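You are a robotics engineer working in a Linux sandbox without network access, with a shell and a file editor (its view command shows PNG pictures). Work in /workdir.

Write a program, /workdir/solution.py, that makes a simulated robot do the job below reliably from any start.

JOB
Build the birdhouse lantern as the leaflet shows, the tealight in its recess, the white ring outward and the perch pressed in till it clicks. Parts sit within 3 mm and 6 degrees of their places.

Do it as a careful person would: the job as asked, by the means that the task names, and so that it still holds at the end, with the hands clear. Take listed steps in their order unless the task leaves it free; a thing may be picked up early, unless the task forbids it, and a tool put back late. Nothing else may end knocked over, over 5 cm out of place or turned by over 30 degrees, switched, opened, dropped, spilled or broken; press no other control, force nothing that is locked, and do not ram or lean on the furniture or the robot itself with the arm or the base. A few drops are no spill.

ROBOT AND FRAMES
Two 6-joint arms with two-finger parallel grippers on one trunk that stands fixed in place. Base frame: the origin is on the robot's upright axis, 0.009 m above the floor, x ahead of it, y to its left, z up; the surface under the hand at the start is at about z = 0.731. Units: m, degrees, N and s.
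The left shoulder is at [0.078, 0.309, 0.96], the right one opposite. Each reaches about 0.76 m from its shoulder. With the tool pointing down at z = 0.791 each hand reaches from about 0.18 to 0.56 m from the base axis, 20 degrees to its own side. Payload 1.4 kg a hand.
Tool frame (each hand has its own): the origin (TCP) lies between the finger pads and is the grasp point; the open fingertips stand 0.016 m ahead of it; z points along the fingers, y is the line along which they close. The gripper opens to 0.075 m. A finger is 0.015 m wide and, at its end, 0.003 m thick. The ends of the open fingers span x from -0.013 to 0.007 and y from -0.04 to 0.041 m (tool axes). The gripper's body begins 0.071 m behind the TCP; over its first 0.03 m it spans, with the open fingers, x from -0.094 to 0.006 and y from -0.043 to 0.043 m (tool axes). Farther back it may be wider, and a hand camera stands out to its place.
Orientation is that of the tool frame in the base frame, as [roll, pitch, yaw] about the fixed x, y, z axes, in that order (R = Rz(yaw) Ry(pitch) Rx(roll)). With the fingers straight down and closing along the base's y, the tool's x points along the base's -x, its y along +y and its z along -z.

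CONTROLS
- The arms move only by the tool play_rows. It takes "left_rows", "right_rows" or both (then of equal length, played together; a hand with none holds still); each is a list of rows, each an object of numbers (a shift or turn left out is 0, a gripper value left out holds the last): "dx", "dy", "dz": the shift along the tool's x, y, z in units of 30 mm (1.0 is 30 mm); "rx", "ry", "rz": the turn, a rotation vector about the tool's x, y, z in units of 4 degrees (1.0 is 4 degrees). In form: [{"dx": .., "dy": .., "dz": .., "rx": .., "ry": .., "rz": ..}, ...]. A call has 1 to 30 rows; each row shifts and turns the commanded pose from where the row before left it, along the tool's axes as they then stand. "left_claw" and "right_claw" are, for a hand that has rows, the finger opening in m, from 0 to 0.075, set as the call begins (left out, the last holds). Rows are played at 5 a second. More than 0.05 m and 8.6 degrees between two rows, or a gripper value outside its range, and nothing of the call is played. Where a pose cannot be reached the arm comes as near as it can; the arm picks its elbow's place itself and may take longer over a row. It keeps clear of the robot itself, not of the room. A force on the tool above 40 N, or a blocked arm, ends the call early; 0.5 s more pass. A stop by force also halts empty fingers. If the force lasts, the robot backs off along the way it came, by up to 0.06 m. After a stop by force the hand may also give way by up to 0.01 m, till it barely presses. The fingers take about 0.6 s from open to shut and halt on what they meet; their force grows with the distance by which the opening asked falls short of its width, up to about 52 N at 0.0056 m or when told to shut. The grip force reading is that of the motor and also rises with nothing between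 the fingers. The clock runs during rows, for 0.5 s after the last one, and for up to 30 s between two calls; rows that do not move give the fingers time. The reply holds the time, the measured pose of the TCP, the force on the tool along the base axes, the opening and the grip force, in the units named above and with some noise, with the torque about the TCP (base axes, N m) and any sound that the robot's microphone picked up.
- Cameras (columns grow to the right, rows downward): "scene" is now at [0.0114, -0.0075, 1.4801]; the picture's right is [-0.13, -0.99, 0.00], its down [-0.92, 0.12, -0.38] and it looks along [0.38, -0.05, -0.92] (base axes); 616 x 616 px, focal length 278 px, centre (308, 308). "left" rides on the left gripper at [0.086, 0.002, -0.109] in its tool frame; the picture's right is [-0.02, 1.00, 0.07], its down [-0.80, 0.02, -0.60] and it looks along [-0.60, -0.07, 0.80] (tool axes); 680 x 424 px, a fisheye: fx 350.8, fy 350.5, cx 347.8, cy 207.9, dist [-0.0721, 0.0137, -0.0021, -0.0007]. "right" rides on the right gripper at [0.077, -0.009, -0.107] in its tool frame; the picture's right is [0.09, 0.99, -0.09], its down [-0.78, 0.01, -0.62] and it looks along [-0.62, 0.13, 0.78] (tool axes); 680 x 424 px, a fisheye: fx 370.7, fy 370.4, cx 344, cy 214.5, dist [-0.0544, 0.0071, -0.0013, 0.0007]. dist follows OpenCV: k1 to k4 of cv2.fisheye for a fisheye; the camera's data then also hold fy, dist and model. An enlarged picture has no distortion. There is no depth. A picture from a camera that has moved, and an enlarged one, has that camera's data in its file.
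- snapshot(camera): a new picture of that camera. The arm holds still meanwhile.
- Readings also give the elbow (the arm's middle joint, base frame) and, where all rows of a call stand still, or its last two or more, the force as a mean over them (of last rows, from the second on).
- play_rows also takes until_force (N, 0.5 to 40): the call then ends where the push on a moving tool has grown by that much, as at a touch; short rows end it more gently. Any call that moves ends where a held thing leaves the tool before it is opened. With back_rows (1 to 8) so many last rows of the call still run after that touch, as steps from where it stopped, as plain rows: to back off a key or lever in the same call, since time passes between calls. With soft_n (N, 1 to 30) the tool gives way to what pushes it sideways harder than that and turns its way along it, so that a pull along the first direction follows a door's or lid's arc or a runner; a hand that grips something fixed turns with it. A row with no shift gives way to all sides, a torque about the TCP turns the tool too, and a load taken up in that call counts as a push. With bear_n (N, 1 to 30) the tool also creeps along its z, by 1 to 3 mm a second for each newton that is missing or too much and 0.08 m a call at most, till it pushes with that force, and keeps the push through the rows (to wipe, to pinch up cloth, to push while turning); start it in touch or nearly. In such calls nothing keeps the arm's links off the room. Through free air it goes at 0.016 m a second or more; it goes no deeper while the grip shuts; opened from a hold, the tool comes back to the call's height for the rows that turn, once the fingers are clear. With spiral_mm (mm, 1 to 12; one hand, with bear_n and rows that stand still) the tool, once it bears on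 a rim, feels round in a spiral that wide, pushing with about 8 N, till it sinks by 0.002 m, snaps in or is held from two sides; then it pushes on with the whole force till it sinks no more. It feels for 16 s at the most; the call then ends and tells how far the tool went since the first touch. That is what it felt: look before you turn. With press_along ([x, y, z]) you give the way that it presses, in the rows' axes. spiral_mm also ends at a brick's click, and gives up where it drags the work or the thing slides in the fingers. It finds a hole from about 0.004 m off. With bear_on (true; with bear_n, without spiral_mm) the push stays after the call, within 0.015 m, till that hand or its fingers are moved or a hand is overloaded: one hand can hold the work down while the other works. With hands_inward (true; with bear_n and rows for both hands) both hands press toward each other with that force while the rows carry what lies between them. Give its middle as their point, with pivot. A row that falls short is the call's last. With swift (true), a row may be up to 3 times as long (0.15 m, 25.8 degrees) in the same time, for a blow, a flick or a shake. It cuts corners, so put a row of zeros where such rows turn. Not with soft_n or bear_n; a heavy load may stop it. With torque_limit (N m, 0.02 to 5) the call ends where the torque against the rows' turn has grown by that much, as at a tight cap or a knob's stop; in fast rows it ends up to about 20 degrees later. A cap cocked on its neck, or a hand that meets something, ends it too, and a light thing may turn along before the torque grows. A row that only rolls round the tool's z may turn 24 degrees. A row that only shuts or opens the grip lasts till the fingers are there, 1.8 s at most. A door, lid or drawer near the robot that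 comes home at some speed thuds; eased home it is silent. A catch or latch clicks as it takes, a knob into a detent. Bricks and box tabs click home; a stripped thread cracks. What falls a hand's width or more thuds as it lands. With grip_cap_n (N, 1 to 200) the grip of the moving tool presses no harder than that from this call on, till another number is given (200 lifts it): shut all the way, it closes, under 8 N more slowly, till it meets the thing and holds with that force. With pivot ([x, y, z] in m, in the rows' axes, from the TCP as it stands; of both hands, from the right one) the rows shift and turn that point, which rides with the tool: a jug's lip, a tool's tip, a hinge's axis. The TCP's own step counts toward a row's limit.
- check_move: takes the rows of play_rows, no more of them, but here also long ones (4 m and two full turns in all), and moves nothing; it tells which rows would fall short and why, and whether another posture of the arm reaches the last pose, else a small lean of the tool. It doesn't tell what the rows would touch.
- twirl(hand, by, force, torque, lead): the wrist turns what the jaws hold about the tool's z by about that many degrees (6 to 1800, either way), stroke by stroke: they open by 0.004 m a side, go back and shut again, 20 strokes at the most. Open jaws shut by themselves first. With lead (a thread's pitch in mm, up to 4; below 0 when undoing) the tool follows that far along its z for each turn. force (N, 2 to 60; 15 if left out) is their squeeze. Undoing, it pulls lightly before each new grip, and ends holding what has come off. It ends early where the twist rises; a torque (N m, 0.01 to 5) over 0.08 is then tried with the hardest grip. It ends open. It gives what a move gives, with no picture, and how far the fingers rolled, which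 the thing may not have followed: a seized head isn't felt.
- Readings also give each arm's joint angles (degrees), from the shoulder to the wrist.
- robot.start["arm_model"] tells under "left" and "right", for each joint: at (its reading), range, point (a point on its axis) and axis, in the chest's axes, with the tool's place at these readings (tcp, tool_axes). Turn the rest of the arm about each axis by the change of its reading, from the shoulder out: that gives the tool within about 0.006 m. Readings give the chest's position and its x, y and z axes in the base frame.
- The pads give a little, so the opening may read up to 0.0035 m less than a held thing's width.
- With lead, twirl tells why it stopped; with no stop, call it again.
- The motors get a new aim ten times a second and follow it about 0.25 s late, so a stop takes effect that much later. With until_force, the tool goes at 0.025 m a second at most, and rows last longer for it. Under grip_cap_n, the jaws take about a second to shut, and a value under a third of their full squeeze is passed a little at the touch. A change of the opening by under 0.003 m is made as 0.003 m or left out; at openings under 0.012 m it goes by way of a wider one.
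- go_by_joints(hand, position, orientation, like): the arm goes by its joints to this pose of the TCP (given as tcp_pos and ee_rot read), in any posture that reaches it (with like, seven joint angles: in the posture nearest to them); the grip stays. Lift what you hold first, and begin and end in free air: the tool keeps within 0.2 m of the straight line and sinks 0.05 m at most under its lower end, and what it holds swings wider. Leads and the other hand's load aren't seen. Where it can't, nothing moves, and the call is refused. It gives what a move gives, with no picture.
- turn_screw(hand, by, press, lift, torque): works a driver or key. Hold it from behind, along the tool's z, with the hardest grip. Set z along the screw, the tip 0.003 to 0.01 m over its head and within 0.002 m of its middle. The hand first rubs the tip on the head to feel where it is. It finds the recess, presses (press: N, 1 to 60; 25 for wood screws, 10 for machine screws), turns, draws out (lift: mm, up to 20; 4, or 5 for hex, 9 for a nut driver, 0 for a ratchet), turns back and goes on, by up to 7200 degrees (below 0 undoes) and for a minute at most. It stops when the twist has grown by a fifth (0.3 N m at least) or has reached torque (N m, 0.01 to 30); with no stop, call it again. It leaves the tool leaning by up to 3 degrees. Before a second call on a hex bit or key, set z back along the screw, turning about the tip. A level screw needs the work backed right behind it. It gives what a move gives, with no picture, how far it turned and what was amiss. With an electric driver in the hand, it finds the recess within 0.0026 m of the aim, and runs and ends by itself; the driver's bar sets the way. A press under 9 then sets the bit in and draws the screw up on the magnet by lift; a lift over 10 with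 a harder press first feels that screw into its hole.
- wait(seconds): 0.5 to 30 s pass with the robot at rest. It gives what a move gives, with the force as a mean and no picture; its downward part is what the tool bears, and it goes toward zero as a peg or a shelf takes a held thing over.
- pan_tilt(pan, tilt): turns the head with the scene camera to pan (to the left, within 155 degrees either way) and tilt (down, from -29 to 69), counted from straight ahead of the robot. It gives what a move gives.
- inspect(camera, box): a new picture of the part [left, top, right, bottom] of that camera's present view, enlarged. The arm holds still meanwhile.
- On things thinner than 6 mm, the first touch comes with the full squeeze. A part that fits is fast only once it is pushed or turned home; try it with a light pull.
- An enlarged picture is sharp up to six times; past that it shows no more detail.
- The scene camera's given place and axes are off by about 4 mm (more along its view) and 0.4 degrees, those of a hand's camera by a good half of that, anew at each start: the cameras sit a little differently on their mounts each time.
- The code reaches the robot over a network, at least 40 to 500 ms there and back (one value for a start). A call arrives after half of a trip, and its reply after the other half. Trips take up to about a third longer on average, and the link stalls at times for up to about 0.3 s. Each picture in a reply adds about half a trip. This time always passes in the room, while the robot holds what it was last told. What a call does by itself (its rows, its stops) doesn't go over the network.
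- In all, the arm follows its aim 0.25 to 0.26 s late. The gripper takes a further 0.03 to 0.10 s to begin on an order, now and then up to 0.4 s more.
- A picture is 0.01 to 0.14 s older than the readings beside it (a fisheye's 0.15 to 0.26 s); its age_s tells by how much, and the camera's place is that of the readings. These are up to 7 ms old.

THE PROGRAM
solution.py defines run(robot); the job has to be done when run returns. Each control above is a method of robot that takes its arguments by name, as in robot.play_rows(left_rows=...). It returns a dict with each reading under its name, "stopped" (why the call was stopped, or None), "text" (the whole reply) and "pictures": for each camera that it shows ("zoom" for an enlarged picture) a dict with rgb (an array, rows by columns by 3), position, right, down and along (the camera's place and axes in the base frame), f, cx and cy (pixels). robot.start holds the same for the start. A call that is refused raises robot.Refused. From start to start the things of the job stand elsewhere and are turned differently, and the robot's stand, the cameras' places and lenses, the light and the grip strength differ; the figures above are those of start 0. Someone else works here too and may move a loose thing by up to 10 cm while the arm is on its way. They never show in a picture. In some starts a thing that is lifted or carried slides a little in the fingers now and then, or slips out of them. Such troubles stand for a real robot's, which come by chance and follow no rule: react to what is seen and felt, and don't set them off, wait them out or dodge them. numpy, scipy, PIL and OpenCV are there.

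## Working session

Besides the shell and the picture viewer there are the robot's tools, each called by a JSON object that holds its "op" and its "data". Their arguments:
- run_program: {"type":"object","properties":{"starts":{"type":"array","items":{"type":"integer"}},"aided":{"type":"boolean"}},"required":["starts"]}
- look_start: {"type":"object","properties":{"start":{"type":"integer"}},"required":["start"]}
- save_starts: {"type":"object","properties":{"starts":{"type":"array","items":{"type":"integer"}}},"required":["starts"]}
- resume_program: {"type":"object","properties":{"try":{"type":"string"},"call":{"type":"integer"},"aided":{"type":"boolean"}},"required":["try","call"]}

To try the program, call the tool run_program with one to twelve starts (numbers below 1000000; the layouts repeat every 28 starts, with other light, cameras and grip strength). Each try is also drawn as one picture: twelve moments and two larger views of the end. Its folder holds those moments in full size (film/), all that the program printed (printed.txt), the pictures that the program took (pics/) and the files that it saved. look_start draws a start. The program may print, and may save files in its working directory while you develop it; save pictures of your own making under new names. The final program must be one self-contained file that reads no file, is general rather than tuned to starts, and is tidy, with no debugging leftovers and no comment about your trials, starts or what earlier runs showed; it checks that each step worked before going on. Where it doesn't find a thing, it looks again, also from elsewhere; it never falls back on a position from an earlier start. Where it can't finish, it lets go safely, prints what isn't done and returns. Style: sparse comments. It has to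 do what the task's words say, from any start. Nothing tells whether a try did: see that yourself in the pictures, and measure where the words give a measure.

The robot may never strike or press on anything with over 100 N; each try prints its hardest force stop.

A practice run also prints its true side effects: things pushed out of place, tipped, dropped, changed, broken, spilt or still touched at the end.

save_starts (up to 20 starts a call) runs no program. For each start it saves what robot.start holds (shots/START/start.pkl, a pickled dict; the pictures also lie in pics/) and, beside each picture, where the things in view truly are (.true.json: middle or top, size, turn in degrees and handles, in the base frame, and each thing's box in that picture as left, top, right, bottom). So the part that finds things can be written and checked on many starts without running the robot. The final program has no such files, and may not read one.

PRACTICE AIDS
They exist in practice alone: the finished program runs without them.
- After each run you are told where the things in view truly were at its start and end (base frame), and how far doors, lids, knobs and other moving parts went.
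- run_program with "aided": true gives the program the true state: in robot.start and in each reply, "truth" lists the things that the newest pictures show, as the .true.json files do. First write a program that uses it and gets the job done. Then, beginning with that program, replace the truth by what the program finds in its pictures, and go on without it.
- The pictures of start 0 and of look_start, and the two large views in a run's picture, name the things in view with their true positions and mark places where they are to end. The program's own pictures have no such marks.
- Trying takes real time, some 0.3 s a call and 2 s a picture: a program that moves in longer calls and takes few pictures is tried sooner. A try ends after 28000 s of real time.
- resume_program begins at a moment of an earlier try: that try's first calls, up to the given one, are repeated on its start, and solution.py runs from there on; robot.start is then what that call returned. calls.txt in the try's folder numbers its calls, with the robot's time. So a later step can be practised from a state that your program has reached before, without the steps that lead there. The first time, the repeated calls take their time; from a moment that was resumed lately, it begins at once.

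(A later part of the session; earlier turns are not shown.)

View /workdir/tmp/a1.png

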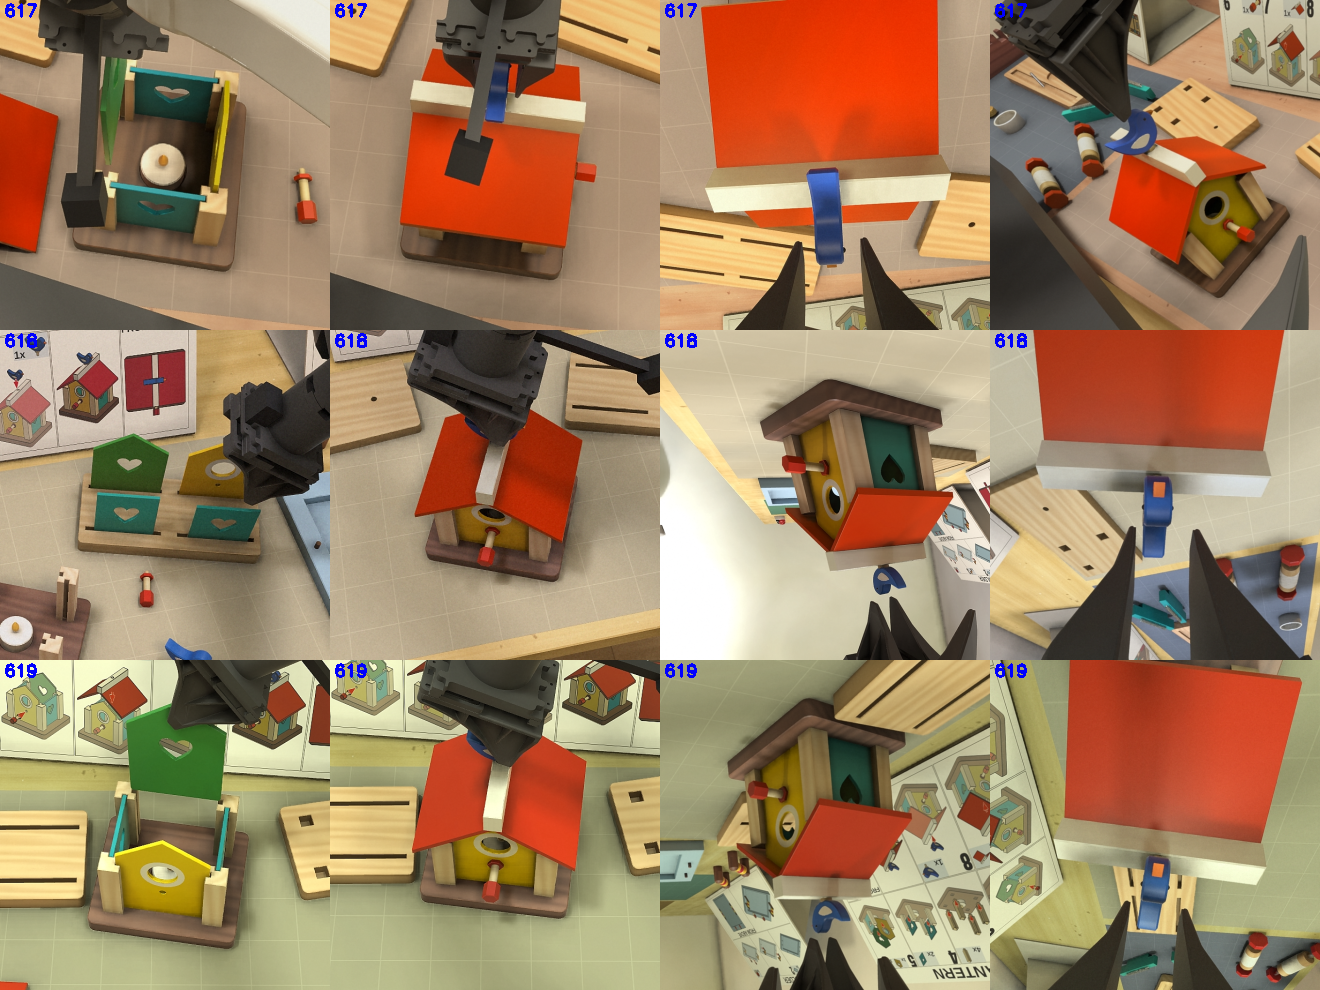

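View /workdir/tmp/a2.png

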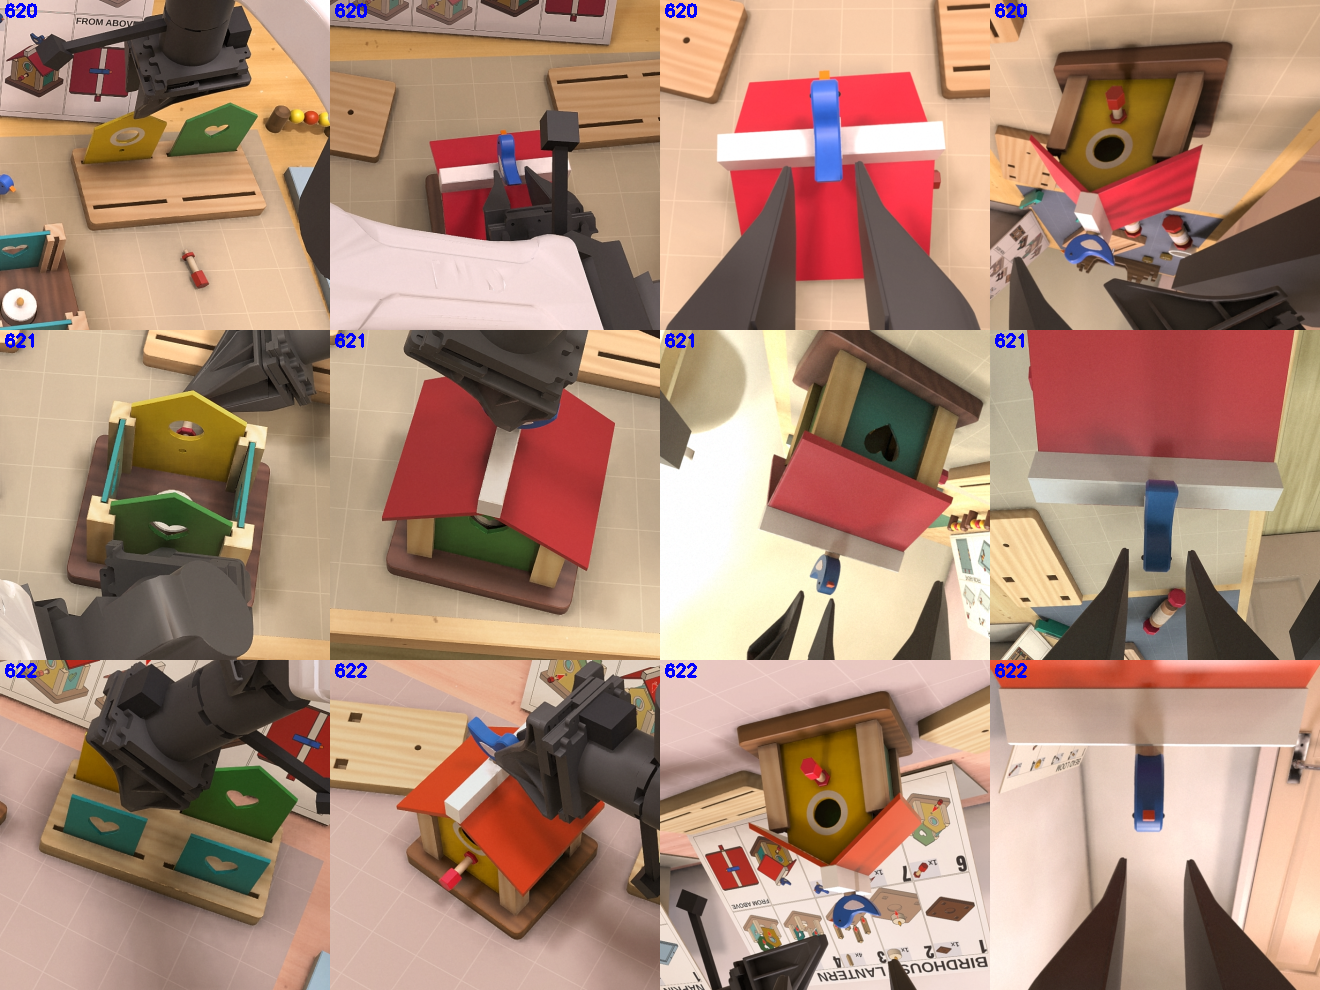

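View /workdir/tmp/a3.png

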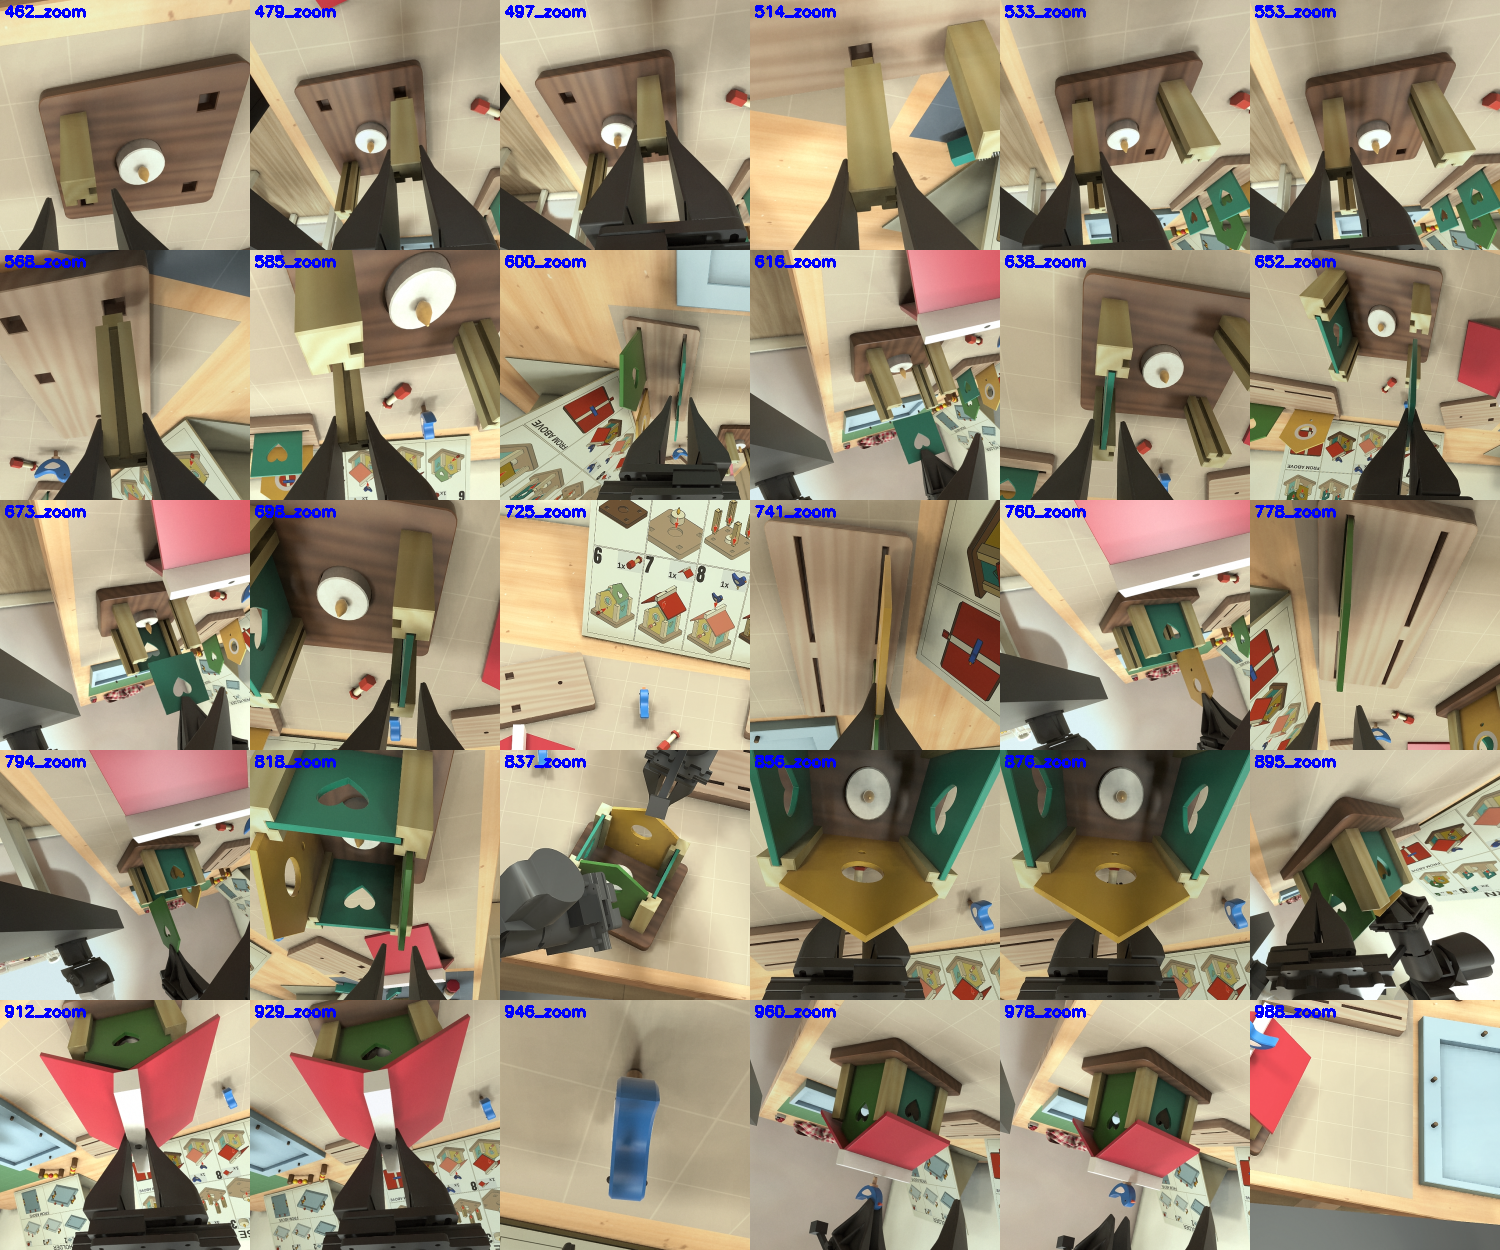

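```bash
cd /workdir && md5sum solution.py runs/078_start6*/solution.py runs/079_start6*/solution.py | cut -c1-32 | sort | uniq -c; grep -n -E '^(import|from) |open\(|truth|pickle|imwrite|np\.load|np\.save' solution.py; grep -n -i 'click' solution.py; grep -n 'print(' solution.py
```

```text
     13 a09c232dce10f65f88f3a768194209f4
2:import collections
3:import contextlib
4:import copy
5:import dataclasses
6:import functools
7:import itertools
9:import cv2
10:import numpy as np
11:from numpy.lib.stride_tricks import sliding_window_view
12:from scipy.linalg import block_diag
13:from scipy.spatial import Delaunay, KDTree
14:from scipy.spatial.transform import Rotation
2619:        """Lets both hands push harder and harder along the perch's line. Tells whether it clicked.
2635:            if "click" in reply["text"] or "snap" in reply["text"]:
2652:            clicked = self.squeeze(arm, seat, back)
2656:        if not clicked:
2657:            raise Trouble("the perch did not click")
2798:                print("Setback:", mishap)
2834:        print("Giving up:", mishap)
2836:    print("Not in place: " + ", ".join(job.undone()) if job.undone() else "The lantern is built.")
```

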